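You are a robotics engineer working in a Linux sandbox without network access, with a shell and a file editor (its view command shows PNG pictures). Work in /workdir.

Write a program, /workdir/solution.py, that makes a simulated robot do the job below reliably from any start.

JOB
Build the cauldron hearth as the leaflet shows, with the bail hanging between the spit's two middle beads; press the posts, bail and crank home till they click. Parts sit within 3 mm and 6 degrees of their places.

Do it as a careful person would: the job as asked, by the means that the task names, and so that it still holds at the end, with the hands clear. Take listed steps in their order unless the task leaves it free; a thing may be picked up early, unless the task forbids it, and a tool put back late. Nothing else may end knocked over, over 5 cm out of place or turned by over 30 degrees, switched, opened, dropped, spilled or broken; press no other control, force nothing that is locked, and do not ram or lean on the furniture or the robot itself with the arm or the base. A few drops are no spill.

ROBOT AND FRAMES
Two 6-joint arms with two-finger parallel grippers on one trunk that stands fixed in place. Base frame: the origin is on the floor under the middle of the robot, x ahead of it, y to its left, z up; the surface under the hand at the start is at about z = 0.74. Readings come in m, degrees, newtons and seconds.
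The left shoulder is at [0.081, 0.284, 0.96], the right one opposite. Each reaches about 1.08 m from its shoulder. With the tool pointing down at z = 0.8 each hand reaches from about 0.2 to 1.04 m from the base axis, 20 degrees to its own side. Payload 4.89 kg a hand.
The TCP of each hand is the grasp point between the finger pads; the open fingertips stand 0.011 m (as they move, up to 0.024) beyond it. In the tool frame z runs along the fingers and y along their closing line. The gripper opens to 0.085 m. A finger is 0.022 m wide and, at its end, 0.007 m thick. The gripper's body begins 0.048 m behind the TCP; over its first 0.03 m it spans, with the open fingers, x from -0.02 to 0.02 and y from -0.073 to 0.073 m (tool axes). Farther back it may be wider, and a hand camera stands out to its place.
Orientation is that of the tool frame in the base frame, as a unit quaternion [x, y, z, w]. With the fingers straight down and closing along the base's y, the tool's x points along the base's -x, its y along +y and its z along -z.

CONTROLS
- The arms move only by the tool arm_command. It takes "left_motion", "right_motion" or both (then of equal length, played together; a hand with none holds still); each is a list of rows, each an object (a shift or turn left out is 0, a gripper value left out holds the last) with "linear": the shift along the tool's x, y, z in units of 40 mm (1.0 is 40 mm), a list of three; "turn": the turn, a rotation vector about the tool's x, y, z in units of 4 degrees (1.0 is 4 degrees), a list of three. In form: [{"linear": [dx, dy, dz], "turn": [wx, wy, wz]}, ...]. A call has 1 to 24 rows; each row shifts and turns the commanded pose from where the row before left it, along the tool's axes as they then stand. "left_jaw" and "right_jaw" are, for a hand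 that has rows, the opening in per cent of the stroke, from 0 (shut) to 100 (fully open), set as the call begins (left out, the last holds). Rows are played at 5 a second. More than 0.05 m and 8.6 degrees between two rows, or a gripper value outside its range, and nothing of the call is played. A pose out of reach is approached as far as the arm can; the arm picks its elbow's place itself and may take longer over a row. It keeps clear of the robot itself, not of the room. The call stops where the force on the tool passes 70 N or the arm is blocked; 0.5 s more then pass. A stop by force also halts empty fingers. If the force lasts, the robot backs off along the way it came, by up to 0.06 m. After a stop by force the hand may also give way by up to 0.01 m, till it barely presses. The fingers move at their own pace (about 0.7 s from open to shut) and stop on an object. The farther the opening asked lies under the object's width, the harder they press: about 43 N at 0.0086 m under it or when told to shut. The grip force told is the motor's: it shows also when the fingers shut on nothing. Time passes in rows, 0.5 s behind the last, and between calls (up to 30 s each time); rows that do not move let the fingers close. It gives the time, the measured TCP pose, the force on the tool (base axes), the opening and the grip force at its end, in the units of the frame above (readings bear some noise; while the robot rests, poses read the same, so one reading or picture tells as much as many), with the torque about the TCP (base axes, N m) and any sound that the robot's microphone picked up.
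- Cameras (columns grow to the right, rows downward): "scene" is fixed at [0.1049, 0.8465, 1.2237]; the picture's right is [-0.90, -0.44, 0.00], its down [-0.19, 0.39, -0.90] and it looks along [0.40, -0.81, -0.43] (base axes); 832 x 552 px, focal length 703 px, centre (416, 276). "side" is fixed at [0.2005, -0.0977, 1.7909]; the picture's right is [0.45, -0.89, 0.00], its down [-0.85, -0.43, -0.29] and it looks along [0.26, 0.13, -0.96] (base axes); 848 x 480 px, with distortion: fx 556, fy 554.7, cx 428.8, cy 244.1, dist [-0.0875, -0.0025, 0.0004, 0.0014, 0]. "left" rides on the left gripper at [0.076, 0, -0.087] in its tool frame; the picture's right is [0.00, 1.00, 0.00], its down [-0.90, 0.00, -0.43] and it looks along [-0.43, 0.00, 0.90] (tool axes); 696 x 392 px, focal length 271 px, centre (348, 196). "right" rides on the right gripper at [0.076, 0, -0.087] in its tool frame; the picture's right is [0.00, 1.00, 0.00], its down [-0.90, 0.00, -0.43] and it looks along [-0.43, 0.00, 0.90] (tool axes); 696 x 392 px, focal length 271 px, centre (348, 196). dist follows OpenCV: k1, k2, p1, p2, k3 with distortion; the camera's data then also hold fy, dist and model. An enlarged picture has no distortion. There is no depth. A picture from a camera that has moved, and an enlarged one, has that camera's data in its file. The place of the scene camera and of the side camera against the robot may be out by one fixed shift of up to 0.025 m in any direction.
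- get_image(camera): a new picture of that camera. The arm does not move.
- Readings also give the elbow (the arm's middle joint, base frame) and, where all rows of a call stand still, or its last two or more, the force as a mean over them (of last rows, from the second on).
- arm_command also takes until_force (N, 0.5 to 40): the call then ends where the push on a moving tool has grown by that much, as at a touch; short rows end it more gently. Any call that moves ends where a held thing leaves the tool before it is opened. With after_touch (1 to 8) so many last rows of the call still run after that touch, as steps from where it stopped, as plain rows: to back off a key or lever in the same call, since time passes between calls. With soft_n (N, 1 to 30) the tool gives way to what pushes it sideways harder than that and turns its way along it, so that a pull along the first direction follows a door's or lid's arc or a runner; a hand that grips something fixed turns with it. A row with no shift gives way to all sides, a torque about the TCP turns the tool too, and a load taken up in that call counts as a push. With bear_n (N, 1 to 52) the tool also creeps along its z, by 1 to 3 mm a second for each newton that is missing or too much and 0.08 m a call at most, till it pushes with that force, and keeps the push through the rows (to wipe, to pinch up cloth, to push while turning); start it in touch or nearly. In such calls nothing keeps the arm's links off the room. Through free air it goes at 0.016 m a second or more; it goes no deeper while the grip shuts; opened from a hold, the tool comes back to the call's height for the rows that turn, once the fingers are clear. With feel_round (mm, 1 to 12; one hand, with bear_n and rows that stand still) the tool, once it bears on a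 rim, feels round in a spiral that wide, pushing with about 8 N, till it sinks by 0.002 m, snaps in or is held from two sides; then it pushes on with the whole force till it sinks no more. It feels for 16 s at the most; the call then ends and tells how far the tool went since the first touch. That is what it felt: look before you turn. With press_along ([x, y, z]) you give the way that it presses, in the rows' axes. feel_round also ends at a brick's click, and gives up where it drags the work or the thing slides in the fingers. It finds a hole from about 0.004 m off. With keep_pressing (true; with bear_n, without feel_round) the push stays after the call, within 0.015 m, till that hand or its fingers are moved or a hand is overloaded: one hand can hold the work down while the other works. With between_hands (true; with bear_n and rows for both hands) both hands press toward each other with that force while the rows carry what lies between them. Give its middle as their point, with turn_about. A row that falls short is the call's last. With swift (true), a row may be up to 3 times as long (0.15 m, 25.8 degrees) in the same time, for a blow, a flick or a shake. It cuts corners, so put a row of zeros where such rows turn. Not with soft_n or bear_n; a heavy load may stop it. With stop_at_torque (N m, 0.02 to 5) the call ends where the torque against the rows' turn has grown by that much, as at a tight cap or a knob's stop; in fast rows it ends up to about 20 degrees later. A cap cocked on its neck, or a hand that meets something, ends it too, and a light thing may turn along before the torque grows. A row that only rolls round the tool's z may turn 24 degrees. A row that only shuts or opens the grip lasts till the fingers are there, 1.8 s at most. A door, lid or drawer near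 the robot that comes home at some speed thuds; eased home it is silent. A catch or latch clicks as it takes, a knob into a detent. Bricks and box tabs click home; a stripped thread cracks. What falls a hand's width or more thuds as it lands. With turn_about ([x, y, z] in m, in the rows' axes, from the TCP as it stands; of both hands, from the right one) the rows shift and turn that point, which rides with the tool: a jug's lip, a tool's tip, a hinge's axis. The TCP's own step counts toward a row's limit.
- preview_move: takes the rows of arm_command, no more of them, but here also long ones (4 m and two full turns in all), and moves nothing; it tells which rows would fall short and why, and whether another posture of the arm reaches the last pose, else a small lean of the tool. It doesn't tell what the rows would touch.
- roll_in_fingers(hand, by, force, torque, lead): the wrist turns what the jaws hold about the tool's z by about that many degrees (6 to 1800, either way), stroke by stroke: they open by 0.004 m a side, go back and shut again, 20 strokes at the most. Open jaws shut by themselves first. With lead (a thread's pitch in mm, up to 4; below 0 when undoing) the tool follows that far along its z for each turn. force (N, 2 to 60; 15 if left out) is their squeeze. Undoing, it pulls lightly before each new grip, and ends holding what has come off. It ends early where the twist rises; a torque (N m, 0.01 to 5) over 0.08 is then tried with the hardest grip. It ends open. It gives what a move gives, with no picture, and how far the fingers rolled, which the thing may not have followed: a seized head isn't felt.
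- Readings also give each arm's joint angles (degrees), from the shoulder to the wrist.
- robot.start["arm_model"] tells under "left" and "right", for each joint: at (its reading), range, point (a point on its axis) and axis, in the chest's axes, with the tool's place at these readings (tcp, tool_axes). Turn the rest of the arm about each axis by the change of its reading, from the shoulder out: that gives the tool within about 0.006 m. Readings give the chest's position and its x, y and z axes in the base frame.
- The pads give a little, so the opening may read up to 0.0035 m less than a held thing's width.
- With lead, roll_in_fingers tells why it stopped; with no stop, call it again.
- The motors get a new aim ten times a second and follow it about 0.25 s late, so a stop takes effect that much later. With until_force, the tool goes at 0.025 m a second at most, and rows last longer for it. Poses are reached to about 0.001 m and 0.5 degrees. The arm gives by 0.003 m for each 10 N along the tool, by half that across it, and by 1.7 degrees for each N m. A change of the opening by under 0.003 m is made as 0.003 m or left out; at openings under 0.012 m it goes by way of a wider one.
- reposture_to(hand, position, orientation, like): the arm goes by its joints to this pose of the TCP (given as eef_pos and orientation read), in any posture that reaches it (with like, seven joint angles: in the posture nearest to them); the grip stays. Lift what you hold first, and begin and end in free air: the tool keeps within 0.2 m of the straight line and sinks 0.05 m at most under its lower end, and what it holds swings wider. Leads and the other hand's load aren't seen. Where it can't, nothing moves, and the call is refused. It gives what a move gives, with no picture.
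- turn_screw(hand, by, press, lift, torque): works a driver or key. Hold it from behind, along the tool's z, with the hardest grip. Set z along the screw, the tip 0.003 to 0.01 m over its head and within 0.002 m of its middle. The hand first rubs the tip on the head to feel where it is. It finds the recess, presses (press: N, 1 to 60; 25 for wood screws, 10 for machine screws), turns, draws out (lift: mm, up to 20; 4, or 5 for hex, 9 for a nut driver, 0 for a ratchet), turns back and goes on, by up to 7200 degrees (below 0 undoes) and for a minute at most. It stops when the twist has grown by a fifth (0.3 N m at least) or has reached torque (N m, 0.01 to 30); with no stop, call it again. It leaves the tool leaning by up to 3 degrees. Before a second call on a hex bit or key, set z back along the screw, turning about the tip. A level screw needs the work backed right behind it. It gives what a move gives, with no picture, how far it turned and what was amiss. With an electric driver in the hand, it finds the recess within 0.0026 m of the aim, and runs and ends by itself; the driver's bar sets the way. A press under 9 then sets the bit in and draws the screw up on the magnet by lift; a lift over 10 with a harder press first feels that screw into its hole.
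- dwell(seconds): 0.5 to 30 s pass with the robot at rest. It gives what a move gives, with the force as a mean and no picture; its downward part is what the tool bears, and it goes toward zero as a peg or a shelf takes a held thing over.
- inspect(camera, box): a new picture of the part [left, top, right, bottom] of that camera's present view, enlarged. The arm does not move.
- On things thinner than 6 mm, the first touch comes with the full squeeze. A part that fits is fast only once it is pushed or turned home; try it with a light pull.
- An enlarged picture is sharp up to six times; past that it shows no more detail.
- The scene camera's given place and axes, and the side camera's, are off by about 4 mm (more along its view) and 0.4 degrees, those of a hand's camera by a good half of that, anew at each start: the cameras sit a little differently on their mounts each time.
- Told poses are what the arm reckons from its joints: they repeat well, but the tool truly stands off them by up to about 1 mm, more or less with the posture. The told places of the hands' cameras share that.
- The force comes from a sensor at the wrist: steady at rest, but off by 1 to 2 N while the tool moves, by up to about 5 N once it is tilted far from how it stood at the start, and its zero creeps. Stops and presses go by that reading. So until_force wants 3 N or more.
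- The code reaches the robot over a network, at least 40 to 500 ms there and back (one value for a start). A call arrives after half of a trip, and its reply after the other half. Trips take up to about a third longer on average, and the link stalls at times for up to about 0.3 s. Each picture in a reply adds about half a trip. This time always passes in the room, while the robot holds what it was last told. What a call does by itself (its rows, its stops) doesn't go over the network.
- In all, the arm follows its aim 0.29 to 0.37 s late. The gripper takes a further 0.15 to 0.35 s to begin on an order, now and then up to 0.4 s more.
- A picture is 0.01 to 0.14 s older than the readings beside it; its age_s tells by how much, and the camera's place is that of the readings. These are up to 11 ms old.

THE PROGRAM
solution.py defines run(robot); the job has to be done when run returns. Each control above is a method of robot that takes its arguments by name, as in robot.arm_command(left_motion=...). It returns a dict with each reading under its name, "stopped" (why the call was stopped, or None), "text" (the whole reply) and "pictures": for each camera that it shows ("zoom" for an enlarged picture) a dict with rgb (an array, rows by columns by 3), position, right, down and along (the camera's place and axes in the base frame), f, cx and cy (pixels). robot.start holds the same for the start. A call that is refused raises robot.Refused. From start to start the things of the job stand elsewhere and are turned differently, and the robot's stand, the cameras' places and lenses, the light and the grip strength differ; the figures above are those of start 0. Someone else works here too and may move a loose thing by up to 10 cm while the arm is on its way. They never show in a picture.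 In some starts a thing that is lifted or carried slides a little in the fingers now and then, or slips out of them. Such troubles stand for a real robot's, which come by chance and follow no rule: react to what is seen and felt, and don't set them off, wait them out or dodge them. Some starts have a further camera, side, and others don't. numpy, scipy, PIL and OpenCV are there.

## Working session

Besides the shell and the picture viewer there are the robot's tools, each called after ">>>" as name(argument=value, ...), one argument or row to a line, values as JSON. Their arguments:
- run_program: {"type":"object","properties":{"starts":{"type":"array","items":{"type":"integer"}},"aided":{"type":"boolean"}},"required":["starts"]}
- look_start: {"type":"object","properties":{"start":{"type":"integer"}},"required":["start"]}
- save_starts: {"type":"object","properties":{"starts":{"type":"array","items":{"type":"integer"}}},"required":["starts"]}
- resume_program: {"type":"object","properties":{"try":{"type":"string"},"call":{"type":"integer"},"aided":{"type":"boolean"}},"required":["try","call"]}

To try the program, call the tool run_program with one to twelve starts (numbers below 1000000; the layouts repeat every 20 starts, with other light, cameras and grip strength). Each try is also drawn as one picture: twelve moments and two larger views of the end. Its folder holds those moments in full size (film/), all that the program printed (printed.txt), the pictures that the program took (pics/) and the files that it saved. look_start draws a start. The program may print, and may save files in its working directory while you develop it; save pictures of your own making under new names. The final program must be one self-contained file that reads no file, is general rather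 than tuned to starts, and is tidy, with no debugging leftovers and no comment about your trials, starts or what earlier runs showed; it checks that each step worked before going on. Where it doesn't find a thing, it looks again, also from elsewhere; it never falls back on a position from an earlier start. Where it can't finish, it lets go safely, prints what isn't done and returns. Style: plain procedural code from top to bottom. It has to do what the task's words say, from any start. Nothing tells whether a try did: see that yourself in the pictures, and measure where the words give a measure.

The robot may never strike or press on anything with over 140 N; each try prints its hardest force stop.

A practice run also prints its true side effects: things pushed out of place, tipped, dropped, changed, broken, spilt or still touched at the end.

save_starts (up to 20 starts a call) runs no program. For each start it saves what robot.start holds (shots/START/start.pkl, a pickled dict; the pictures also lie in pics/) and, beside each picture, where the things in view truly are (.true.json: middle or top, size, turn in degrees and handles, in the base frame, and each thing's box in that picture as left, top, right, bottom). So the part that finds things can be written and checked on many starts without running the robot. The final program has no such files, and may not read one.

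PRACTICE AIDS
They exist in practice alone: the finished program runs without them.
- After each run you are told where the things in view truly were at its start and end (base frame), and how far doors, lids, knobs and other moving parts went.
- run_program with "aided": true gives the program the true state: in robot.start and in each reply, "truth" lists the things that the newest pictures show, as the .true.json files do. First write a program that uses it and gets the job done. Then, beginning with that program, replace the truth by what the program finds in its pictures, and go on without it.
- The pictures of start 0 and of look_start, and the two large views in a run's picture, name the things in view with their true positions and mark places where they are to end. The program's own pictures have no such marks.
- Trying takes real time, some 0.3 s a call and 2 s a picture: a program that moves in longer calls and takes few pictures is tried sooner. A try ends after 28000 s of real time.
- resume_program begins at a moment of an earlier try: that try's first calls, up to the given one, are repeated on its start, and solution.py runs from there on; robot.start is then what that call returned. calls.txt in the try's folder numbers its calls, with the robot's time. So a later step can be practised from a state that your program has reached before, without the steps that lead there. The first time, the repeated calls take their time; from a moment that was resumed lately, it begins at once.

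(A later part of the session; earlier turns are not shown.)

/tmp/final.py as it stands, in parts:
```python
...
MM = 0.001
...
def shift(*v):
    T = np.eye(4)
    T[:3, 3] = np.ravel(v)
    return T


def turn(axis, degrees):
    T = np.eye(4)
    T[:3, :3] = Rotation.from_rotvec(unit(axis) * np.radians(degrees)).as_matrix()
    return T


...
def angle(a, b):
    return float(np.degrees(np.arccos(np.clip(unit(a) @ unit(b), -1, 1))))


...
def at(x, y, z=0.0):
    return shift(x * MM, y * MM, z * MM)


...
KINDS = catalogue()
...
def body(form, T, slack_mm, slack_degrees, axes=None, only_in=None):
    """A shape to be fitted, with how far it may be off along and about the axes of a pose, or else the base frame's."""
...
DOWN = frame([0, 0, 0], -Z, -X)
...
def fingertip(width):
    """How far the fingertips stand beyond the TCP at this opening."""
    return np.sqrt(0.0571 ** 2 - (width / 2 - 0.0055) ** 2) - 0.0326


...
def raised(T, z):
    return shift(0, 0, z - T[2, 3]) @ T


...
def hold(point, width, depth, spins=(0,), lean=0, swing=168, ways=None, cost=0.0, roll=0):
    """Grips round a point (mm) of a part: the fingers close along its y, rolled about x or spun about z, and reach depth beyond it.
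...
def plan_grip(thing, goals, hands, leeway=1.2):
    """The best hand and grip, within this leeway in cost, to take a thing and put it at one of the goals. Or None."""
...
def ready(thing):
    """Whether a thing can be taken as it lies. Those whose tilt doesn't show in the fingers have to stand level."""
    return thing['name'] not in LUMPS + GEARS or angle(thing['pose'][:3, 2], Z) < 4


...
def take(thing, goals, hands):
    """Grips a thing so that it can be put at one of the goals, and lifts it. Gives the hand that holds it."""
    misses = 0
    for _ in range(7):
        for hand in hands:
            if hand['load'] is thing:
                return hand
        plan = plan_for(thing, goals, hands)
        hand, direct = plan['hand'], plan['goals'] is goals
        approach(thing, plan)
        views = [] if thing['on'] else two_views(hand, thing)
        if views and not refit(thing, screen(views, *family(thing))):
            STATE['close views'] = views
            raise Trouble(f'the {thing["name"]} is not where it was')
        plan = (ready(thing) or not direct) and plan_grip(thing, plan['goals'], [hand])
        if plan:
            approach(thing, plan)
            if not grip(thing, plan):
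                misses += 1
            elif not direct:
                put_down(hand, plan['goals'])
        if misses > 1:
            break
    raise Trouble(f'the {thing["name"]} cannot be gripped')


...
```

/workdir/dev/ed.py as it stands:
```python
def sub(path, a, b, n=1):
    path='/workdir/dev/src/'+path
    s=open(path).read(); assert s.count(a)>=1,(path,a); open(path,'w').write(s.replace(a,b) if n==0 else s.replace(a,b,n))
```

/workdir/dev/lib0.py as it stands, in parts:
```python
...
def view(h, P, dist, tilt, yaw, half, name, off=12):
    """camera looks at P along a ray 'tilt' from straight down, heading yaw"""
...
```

>>> resume_program(
  try="034_start131",
  call=309,
)

```text
start 131: the program ran to its end; ended at 990 s after 141 calls; force stops 0; side effects: none; picture: runs/037_start131/film.png
truly, at the start (base frame, m): hearth base middle [0.617, -0.018, 0.757], turned -87.0 degrees; fire light middle [0.403, 0.265, 0.76], turned 84.0 degrees; hearth stone middle [0.592, 0.326, 0.753], turned -78.0 degrees; hearth stone middle [0.634, 0.301, 0.753], turned -178.0 degrees; hearth stone middle [0.536, 0.209, 0.753], turned 138.0 degrees; hearth stone middle [0.443, 0.339, 0.752], turned 52.0 degrees; hearth stone middle [0.703, 0.35, 0.752], turned -26.0 degrees; small pumpkin middle [0.726, 0.255, 0.758], turned -176.0 degrees; small pumpkin middle [0.537, 0.299, 0.758], turned 43.0 degrees; toy broom middle [0.681, 0.211, 0.792], turned -87.0 degrees; headstone middle [0.677, 0.276, 0.771], turned -87.0 degrees; lugged cauldron middle [0.596, -0.194, 0.769], turned 3.0 degrees; potion plug middle [0.664, -0.287, 0.77], turned 86.0 degrees; beaded spit middle [0.483, -0.036, 0.762], turned -177.0 degrees; big spit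 gear middle [0.54, -0.371, 0.751], turned -119.0 degrees; little spit gear middle [0.571, -0.311, 0.751], turned 153.0 degrees
truly, at the end (base frame, m): hearth base middle [0.618, -0.019, 0.757], turned -87.0 degrees; fire light middle [0.618, -0.019, 0.773], turned 117.0 degrees; hearth stone middle [0.588, 0.002, 0.769], turned -49.0 degrees; hearth stone middle [0.627, 0.016, 0.769], turned 73.0 degrees; hearth stone middle [0.654, -0.017, 0.769], turned 129.0 degrees; hearth stone middle [0.59, -0.041, 0.769], turned 41.0 degrees; hearth stone middle [0.477, 0.262, 0.753], turned 169.0 degrees; small pumpkin middle [0.726, 0.254, 0.758], turned -176.0 degrees; small pumpkin middle [0.538, 0.298, 0.758], turned 43.0 degrees; toy broom middle [0.682, 0.21, 0.792], turned -87.0 degrees; headstone middle [0.678, 0.275, 0.771], turned -87.0 degrees; lugged cauldron middle [0.596, -0.195, 0.769], turned 3.0 degrees; potion plug middle [0.665, -0.287, 0.77], turned 86.0 degrees; beaded spit middle [0.483, -0.037, 0.762], turned -177.0 degrees; big spit gear middle [0.541, -0.371, 0.751], turned -119.0 degrees; little spit gear middle [0.572, -0.312, 0.751], turned 153.0 degrees
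```

```bash
cd /workdir; grep "refit\|VARIANT\|roll\|RESULT\|STILL\|Trace\|Error\|closed\|STOP" runs/037_start131/log.txt | cut -c1-150; ls runs/037_start131/*.jpg | tail -30 | xargs -n1 basename | tr '\n' ' '
```

```text
[720s c245] refit pumpkin 0.67 0.52 moved [-0.226  0.027  0.007] tilt 0.1 27 
[720s c245] refit pumpkin 0.67 0.51 moved [ 0.249 -0.059  0.007] tilt 0.1 27 
[720s c245] refit plug 0.69 0.47 moved [ 0.064 -0.05  -0.001] tilt 0.1 2 
[720s c245] refit cauldron 0.83 0.5 moved [-0.048  0.024  0.008] tilt 0.0 1 
[720s c245] refit spit 0.78 0.73 moved [ 0.223  0.017 -0.039] tilt 89.8 1 
[720s c245] refit broom 0.86 0.54 moved [-0.042 -0.015  0.012] tilt 0.1 1 
[720s c245] refit post 0.8 0.65 moved [-0.028  0.277 -0.003] tilt 0.1 1 
[720s c245] refit post 0.8 0.52 moved [ 0.23   0.232 -0.027] tilt 0.1 1 
[720s c245] refit bail 0.8 0.64 moved [ 1.236  0.08  -0.001] tilt 0.6 1 
[720s c245] refit big gear 0.93 0.67 moved [0.113 0.079 0.156] tilt 1.1 1 
[720s c245] refit crank 0.76 0.61 moved [ 0.082 -0.076  0.305] tilt 91.7 1 
[720s c245] refit headstone 0.72 0.62 moved [-0.099  0.122  0.001] tilt 0.3 1 
[720s c245] refit little gear 0.84 0.62 moved [-0.034  0.073  0.004] tilt 0.0 1 
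[720s c245] refit stone 0.2 0.0 moved [-2.155  5.931  1.471] tilt 2.8 2 
[762s c252] refit stone 0.62 0.63 moved [ 0.051 -0.087  1.134] tilt 179.9 16 
[775s c259] refit stone 0.68 0.8 moved [0.145 0.018 0.008] tilt 179.9 16 
[791s c266] closed 0.0211 42.8 [-1.1   0.82 -0.4 ] [ 0.438 -0.416  0.336]
[806s c273] VARIANT 12 1.0 30 tool 12 [-0.   0.4 -5.6 -0.2  0.1  0.2] 0.0211 0.0211 4.9 [-0.82  0.79 -0.6 ]
[809s c274]   roll [ 2.9 -4.1 -2.2  0.6  0.2 -0. ] 0.0208 5.0 [-8.2  9.7 11.6]
[812s c275]   roll [  6.6 -10.6  -2.2   0.8   0.2  -0. ] 0.0208 4.3 [-7.6 10.7 11.5]
[814s c276]   roll [ 10.3 -17.1  -2.3   0.8   0.2  -0. ] 0.0208 5.0 [-7.6 10.3 11.5]
[817s c277]   roll [ 14.1 -24.   -2.2   0.6   0.2  -0.1] 0.0208 4.4 [-6.3 10.  11.2]
[824s c284] refit stone 0.71 0.81 moved [0.158 0.232 1.613] tilt 179.9 2 
[824s c284] RESULT True 180
[830s c288] refit stone 0.63 0.77 moved [-0.055 -0.005  0.007] tilt 180.0 16 
[843s c293] closed 0.0218 42.8 [-1.24  0.87 -0.63] [ 0.516 -0.606 -0.058]
[858s c300] VARIANT 12 1.0 30 tool 12 [ 1.1 -0.4 -5.3  0.1  0.2 -0.2] 0.0218 0.0218 3.5 [-0.98  0.94 -0.77]
[861s c301]   roll [ 4.  -2.9 -2.   0.2  0.4  0.1] 0.0218 3.3 [-10.6   4.9  10.6]
[863s c302]   roll [10.2 -6.5 -1.9  0.2  0.4  0.1] 0.0218 3.3 [-9.3  4.3 10.3]
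[866s c303]   roll [ 16.5 -10.4  -1.9   0.3   0.5  -0. ] 0.0218 3.5 [-11.6   4.8  11. ]
[868s c304]   roll [ 22.9 -13.9  -1.9   0.2   0.4   0. ] 0.0218 3.3 [-10.4   5.5  10.4]
[877s c311] refit stone 0.67 0.85 moved [-0.209 -0.031  1.724] tilt 179.9 16 
[877s c311] RESULT True 180
[889s c317] refit stone 0.66 0.83 moved [ 0.121 -0.106 -0.001] tilt 179.9 16 
[903s c322] closed 0.0218 42.9 [-1.09  0.87 -0.69] [-0.068 -0.337 -0.161]
[911s c325] VARIANT 20 0 30 tool 12 [ 0.8 -0.2 -6.  -0.  -0.   0.1] 0.0218 0.0218 43.0 [-0.4  0.7 -0.4]
[914s c326]   roll [ 5.2 -2.7 -1.4 -0.   0.  -0.1] 0.0211 42.4 [-6.5  4.8 18.5]
[916s c327]   roll [12.1 -6.3 -1.6  0.   0.   0. ] 0.0211 42.9 [-7.4  4.9 20.5]
[919s c328]   roll [18.7 -9.6 -1.4 -0.  -0.1 -0. ] 0.0211 42.9 [-6.8  3.8 20.3]
[921s c329]   roll [ 25.4 -13.4  -1.4   0.    0.    0. ] 0.0211 42.7 [-7.7  4.4 20. ]
[930s c336] refit stone 0.64 0.84 moved [-0.52   0.157  1.408] tilt 179.9 16 
[930s c336] RESULT True 180
[943s c340] refit stone 0.65 0.55 moved [-0.242 -0.567  0.005] tilt 180.0 16 
[957s c345] closed 0.0218 42.3 [ 0.13 -0.06 -0.41] [-0.548 -0.194 -0.361]
[972s c349] VARIANT 20 0 30 tool 12 [ 0.6 -0.6 -5.4 -0.  -0.2  0. ] 0.0218 0.0218 43.3 [-0.1  0.7 -1. ]
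[974s c350]   roll [ 3.9 -4.2 -1.6  0.2  0.2 -0.1] 0.0218 42.7 [-6.3  8.9 19.5]
[977s c351]   roll [  7.7 -10.3  -1.6   0.2   0.2  -0.1] 0.0218 43.1 [-6.8  8.7 21.4]
[979s c352]   roll [ 11.8 -16.7  -1.5   0.2   0.2  -0.1] 0.0218 42.9 [-6.9  9.1 22.2]
[982s c353]   roll [ 15.2 -22.7  -1.6   0.2   0.2  -0.1] 0.0218 42.3 [-6.3  9.  22.1]
[990s c360] refit stone 0.65 0.79 moved [-0.349  0.167  1.733] tilt 179.9 16 
[990s c360] RESULT True 180
001_refit_stone.jpg 002_refit_stone.jpg 003_refit_stone.jpg 004_refit_stone.jpg 005_refit_stone.jpg 006_refit_stone.jpg 007_refit_stone.jpg 008_refit_stone.jpg 009_refit_stone.jpg 
```

```bash
cd /workdir/dev; python3 - <<'E'
from ed import sub
sub('80_steps.py', '''        hand, direct = plan['hand'], plan['goals'] is goals
''', '''        hand, direct, tilt = plan['hand'], plan['goals'] is goals, angle(thing['pose'][:3, 2], Z)
''')
sub('80_steps.py', '''        plan = (ready(thing) or not direct) and plan_grip(thing, plan['goals'], [hand])
''', '''        as_planned = ready(thing) if direct else abs(angle(thing['pose'][:3, 2], Z) - tilt) < 30
        plan = as_planned and plan_grip(thing, plan['goals'], [hand])
''')
E
cat final.py; python3 final.py /tmp/final.py; awk 'length>128 {print FILENAME": "length": "$0}' /tmp/final.py | cut -c1-220
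```

```text
import ast, glob, re, sys, builtins
src = ''.join(open(f).read() for f in sorted(glob.glob('/workdir/dev/src/*.py')))
drop = set()
def dev(call): return isinstance(call, ast.Call) and isinstance(call.func, ast.Name) and call.func.id in ('log', 'snap', 'checkpoint')
for node in ast.walk(ast.parse(src)):
    if isinstance(node, ast.Expr) and (dev(node.value) or isinstance(node.value, ast.IfExp) and dev(node.value.body)):
        drop |= set(range(node.lineno, node.end_lineno + 1))
out = ''.join(l for n, l in enumerate(src.splitlines(True), 1) if n not in drop and '# DEV' not in l)
out = out.replace("hosts, tag, changes", "hosts, changes").replace("'measure_', ", '').replace("'sits_', ", '')
tree = ast.parse(out)
# checks: unknown names, unused locals, unused globals, long lines
top = {}
for n in tree.body:
    if isinstance(n, (ast.FunctionDef, ast.ClassDef)): top[n.name] = n
    elif isinstance(n, ast.Assign):
        for t in n.targets:
            for x in ast.walk(t):
                if isinstance(x, ast.Name) and isinstance(x.ctx, ast.Store): top[x.id] = n
    elif isinstance(n, (ast.Import, ast.ImportFrom)):
        for a in n.names: top[a.asname or a.name] = n
loads = [x.id for x in ast.walk(tree) if isinstance(x, ast.Name) and isinstance(x.ctx, ast.Load)]
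print('unused globals:', [k for k in top if k not in loads and k != 'run'])
for f in tree.body:
    if isinstance(f, ast.FunctionDef):
        st = {x.id for x in ast.walk(f) if isinstance(x, ast.Name) and isinstance(x.ctx, ast.Store)}
        args = {a.arg for x in ast.walk(f) if isinstance(x, ast.arguments) for a in x.args + x.kwonlyargs + [v for v in (x.vararg, x.kwarg) if v]}
        inner = {x.name for x in ast.walk(f) if isinstance(x, (ast.FunctionDef, ast.ExceptHandler))}
        ld = {x.id for x in ast.walk(f) if isinstance(x, ast.Name) and isinstance(x.ctx, ast.Load)}
        if (st | args) - ld - {'_'}: print('unused in', f.name, (st | args) - ld - {'_'})
        if ld - st - args - inner - set(top) - set(dir(builtins)): print('UNKNOWN in', f.name, ld - st - args - inner - set(top) - set(dir(builtins)))
print('lines', out.count('\n'), 'over 130:', sum(len(l) > 130 for l in out.split('\n')))
open(sys.argv[1] if len(sys.argv) > 1 else '/workdir/solution.py', 'w').write(out)
unused globals: []
lines 2199 over 130: 9
/tmp/final.py: 130: def kind(pieces, colour=None, core=(0,), drawn=(), crease=50, symmetry=0, rests=(Z,), gap=2.5, rough=(0, 0), holder=(), twins=()):
/tmp/final.py: 130:         'stone': kind([lathe([(9.7, 0), (10.7, 4.3), (10.6, 10), (8.7, 13.3), (5, 15)], 24)], 'grey', crease=60, rough=(0.7, 4.5),
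/tmp/final.py: 129:         'plug': kind(plug, 'green', crease=35, symmetry=6, rests=(Z, X, X - 0.77 * Z), twins=[turn(Z, a) for a in (15, 30, 45)]),
/tmp/final.py: 133:         peaks = [(scores[k], nudged(shift(places[k]), np.r_[0, 0, 0, turns[k].as_rotvec()]) @ shift(-entry['centre'])) for k in kept]
/tmp/final.py: 136:         corners = [shift(aside * bulge * min(1, 1.4 * np.sin(np.pi * s))) @ raised(P, max(P[2, 3], level)) for s, P in zip(shares, arc)]
/tmp/final.py: 132:     """Grips round a point (mm) of a part: the fingers close along its y, rolled about x or spun about z, and reach depth beyond it.
/tmp/final.py: 130:     pads = [(depth * share, offset, 4 * (1 - share) ** 2 + abs(offset) / 12) for share in (1, 0.6, 0.25) for offset in (0, 6, -6)]
/tmp/final.py: 136:     return [dict(tool=at(*point) @ turn(X, roll) @ turn(Z, spin) @ turn(Y, a) @ DOWN @ at(offset, 0, deep - fingertip(width * MM) / MM),
/tmp/final.py: 129:     ways = [(lean + a, depth, 0, 10 + abs(a) / 20 - depth / 3) for lean in (90, -90) for a in (0, 20, -20) for depth in (0.2, 3)]
/tmp/final.py: 143:     'full cauldron': hold((0, 0, 85), 2.8, 10) + hold((0, 0, 22), 56.8, 8, range(0, 180, 30), cost=3) + hold((0, 0, 33), 73, 5, (90,), cost=4),
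/tmp/final.py: 156:     'big gear': hold((0, 0, 3), 10.8, 0, ways=[(34, 0, 11, 0)]) + hold((0, 0, 1.2), 36.6, 4, lean=6, cost=4) + hold((0, 0, 7), 10.8, 3.5, swing=48, cost=2),
/tmp/final.py: 151:     'little gear': hold((0, 0, 3), 10.4, 0, ways=[(34, 0, 11, 0)]) + hold((0, 0, 1.2), 24.6, 4, cost=4) + hold((0, 0, 7), 10.4, 3.5, swing=48, cost=2),
/tmp/final.py: 137:         trial, item = dict(view, pose=view['pose'] @ at(12 * i - 24, 12 * j - 24)), body(KINDS['base']['form'], base['pose'], 0.02, 0.01)
/tmp/final.py: 132:     """Whether a part that was put in place is still there. Only those that can be knocked off, and are in sight, are looked for."""
/tmp/final.py: 129:     """Brings a part to the tip of the spit and threads it. A gear is pushed on; the crank is left to hang short of its click."""
```

```bash
cd /workdir/dev; python3 - <<'E'
from ed import sub
import glob
def anysub(a,b):
    fs=[f for f in glob.glob('src/*.py') if a in open(f).read()]
    assert len(fs)==1,(a,fs)
    sub(fs[0].split('/')[-1],a,b)
anysub('''def kind(pieces, colour=None, core=(0,), drawn=(), crease=50, symmetry=0, rests=(Z,), gap=2.5, rough=(0, 0), holder=(), twins=()):''',
'''def kind(pieces, colour=None, core=(0,), drawn=(), crease=50, symmetry=0, rests=(Z,), gap=2.5, rough=(0, 0), holder=(),
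         twins=()):''')
anysub('''24)], 'grey', crease=60, rough=(0.7, 4.5),
                      drawn=''', '''24)], 'grey', crease=60,
                      rough=(0.7, 4.5), drawn=''')
anysub('''rests=(Z, X, X - 0.77 * Z), twins=''', '''rests=(Z, X, X - 0.77 * Z),
                     twins=''')
anysub(''' @ shift(-entry['centre'])) for k in kept]''', ''' @ shift(-entry['centre']))
                 for k in kept]''')
anysub('''raised(P, max(P[2, 3], level)) for s, P in zip(shares, arc)]''', '''raised(P, max(P[2, 3], level))
                   for s, P in zip(shares, arc)]''')
anysub('''    """Grips round a point (mm) of a part: the fingers close along its y, rolled about x or spun about z, and reach depth beyond it.

    They lean about the closing line, by up to swing degrees more or less.
''', '''    """Grips round a point (mm) of a part, with the fingers reaching depth beyond it.

    They close along its y, rolled about x or spun about z, and lean about the closing line by up to swing degrees more or less.
''')
anysub('''abs(offset) / 12) for share in (1, 0.6, 0.25) for offset in (0, 6, -6)]''', '''abs(offset) / 12)
            for share in (1, 0.6, 0.25) for offset in (0, 6, -6)]''')
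anysub('''    return [dict(tool=at(*point) @ turn(X, roll) @ turn(Z, spin) @ turn(Y, a) @ DOWN @ at(offset, 0, deep - fingertip(width * MM) / MM),
''', '''    tip = fingertip(width * MM) / MM
    return [dict(tool=at(*point) @ turn(X, roll) @ turn(Z, spin) @ turn(Y, a) @ DOWN @ at(offset, 0, deep - tip),
''')
anysub('''- depth / 3) for lean in (90, -90) for a in (0, 20, -20) for depth in (0.2, 3)]''', '''- depth / 3)
            for lean in (90, -90) for a in (0, 20, -20) for depth in (0.2, 3)]''')
anysub('''range(0, 180, 30), cost=3) + hold((0, 0, 33)''', '''range(0, 180, 30), cost=3)
    + hold((0, 0, 33)''')
anysub('''lean=6, cost=4) + hold((0, 0, 7), 10.8''', '''lean=6, cost=4)
    + hold((0, 0, 7), 10.8''')
anysub('''24.6, 4, cost=4) + hold((0, 0, 7), 10.4''', '''24.6, 4, cost=4)
    + hold((0, 0, 7), 10.4''')
anysub('''        trial, item = dict(view, pose=view['pose'] @ at(12 * i - 24, 12 * j - 24)), body(KINDS['base']['form'], base['pose'], 0.02, 0.01)''',
'''        trial = dict(view, pose=view['pose'] @ at(12 * i - 24, 12 * j - 24))
        item = body(KINDS['base']['form'], base['pose'], 0.02, 0.01)''')
anysub('''"""Whether a part that was put in place is still there. Only those that can be knocked off, and are in sight, are looked for."""''',
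'''"""Whether a part that was put in place is still there. Only those in sight that can be knocked off are looked for."""''')
anysub('''"""Brings a part to the tip of the spit and threads it. A gear is pushed on; the crank is left to hang short of its click."""''',
'''"""Threads a part onto the tip of the spit. A gear is pushed on; the crank is left to hang short of its click."""''')
E
python3 final.py; cp -r src old/src_038; cp ../solution.py old/final_038.py; cd ..; export OMP_NUM_THREADS=1; python3 -c "
import time;t=time.time();import solution;print('import ok',round(time.time()-t,1))"; grep -n "open(\|pickle\|DEV\|log(\|snap(\|import " solution.py; grep -n "#" solution.py | cut -c1-130; head -22 solution.py; rm -rf __pycache__
```

```text
unused globals: []
lines 2210 over 130: 0
import ok 8.3
1:import cv2
2:import numpy as np
3:from scipy.spatial import cKDTree
4:from scipy.spatial.transform import Rotation
474:# Against the mat: log(red / green), log(blue / green) and log(brightness), as (middle, spread).
491:    level = np.log(cv2.GaussianBlur(view['rgb'].astype(np.float32), (0, 0), 1.0) + 4)
579:    logs = np.log(seen[..., 0] + 0.1) * seen[..., 1]
580:    return np.exp((logs.sum(0) + doubt * np.log(0.1)) / (seen[..., 1].sum(0) + doubt)) - 0.1
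10:# ---------------------------------------------------------------- poses (4 x 4 matrices)
73:# ---------------------------------------------------------------- triangle meshes (sizes in mm)
183:# ---------------------------------------------------------------- the kit (sizes in mm)
291:# ---------------------------------------------------------------- fitting shapes to pictures
472:# ---------------------------------------------------------------- finding things
474:# Against the mat: log(red / green), log(blue / green) and log(brightness), as (middle, spread).
648:    # Each first guess puts two points of the thing on two lit cells that are as far apart.
819:# ---------------------------------------------------------------- the arms and the cameras
1041:# ---------------------------------------------------------------- planning moves and grips
1304:# ---------------------------------------------------------------- looking round
1482:# ---------------------------------------------------------------- taking a thing and putting it down
1486:# Tilts in degrees from which these fall back upright.
1679:# ---------------------------------------------------------------- bringing a thing to its place
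1852:# ---------------------------------------------------------------- the spit and what goes on it
1856:# In mm: where along a hub it is gripped, its width, how far the fingers reach past its axis, and its length.
2117:# ---------------------------------------------------------------- the job
import cv2
import numpy as np
from scipy.spatial import cKDTree
from scipy.spatial.transform import Rotation

MM = 0.001
X, Y, Z = np.eye(3)


# ---------------------------------------------------------------- poses (4 x 4 matrices)

def shift(*v):
    T = np.eye(4)
    T[:3, 3] = np.ravel(v)
    return T


def turn(axis, degrees):
    T = np.eye(4)
    T[:3, :3] = Rotation.from_rotvec(unit(axis) * np.radians(degrees)).as_matrix()
    return T
```

```bash
cd /workdir/dev; python3 - <<'E'
s=open('src/10_geom.py').read()
doc='''"""Builds the cauldron hearth in the leaflet's order.

The parts are found by fitting their shapes to pictures. Each one is measured again in the fingers, lined up with its seat,
put in by touch and then checked. After a mishap the robot looks round and does the step again.
"""
'''
open('src/10_geom.py','w').write(doc+s)
E
python3 final.py; rm -r old/src_038; cp -r src old/src_038; cp ../solution.py old/final_038.py; head -8 ../solution.py
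```

```text
unused globals: []
lines 2215 over 130: 0
"""Builds the cauldron hearth in the leaflet's order.

The parts are found by fitting their shapes to pictures. Each one is measured again in the fingers, lined up with its seat,
put in by touch and then checked. After a mishap the robot looks round and does the step again.
"""
import cv2
import numpy as np
from scipy.spatial import cKDTree
```

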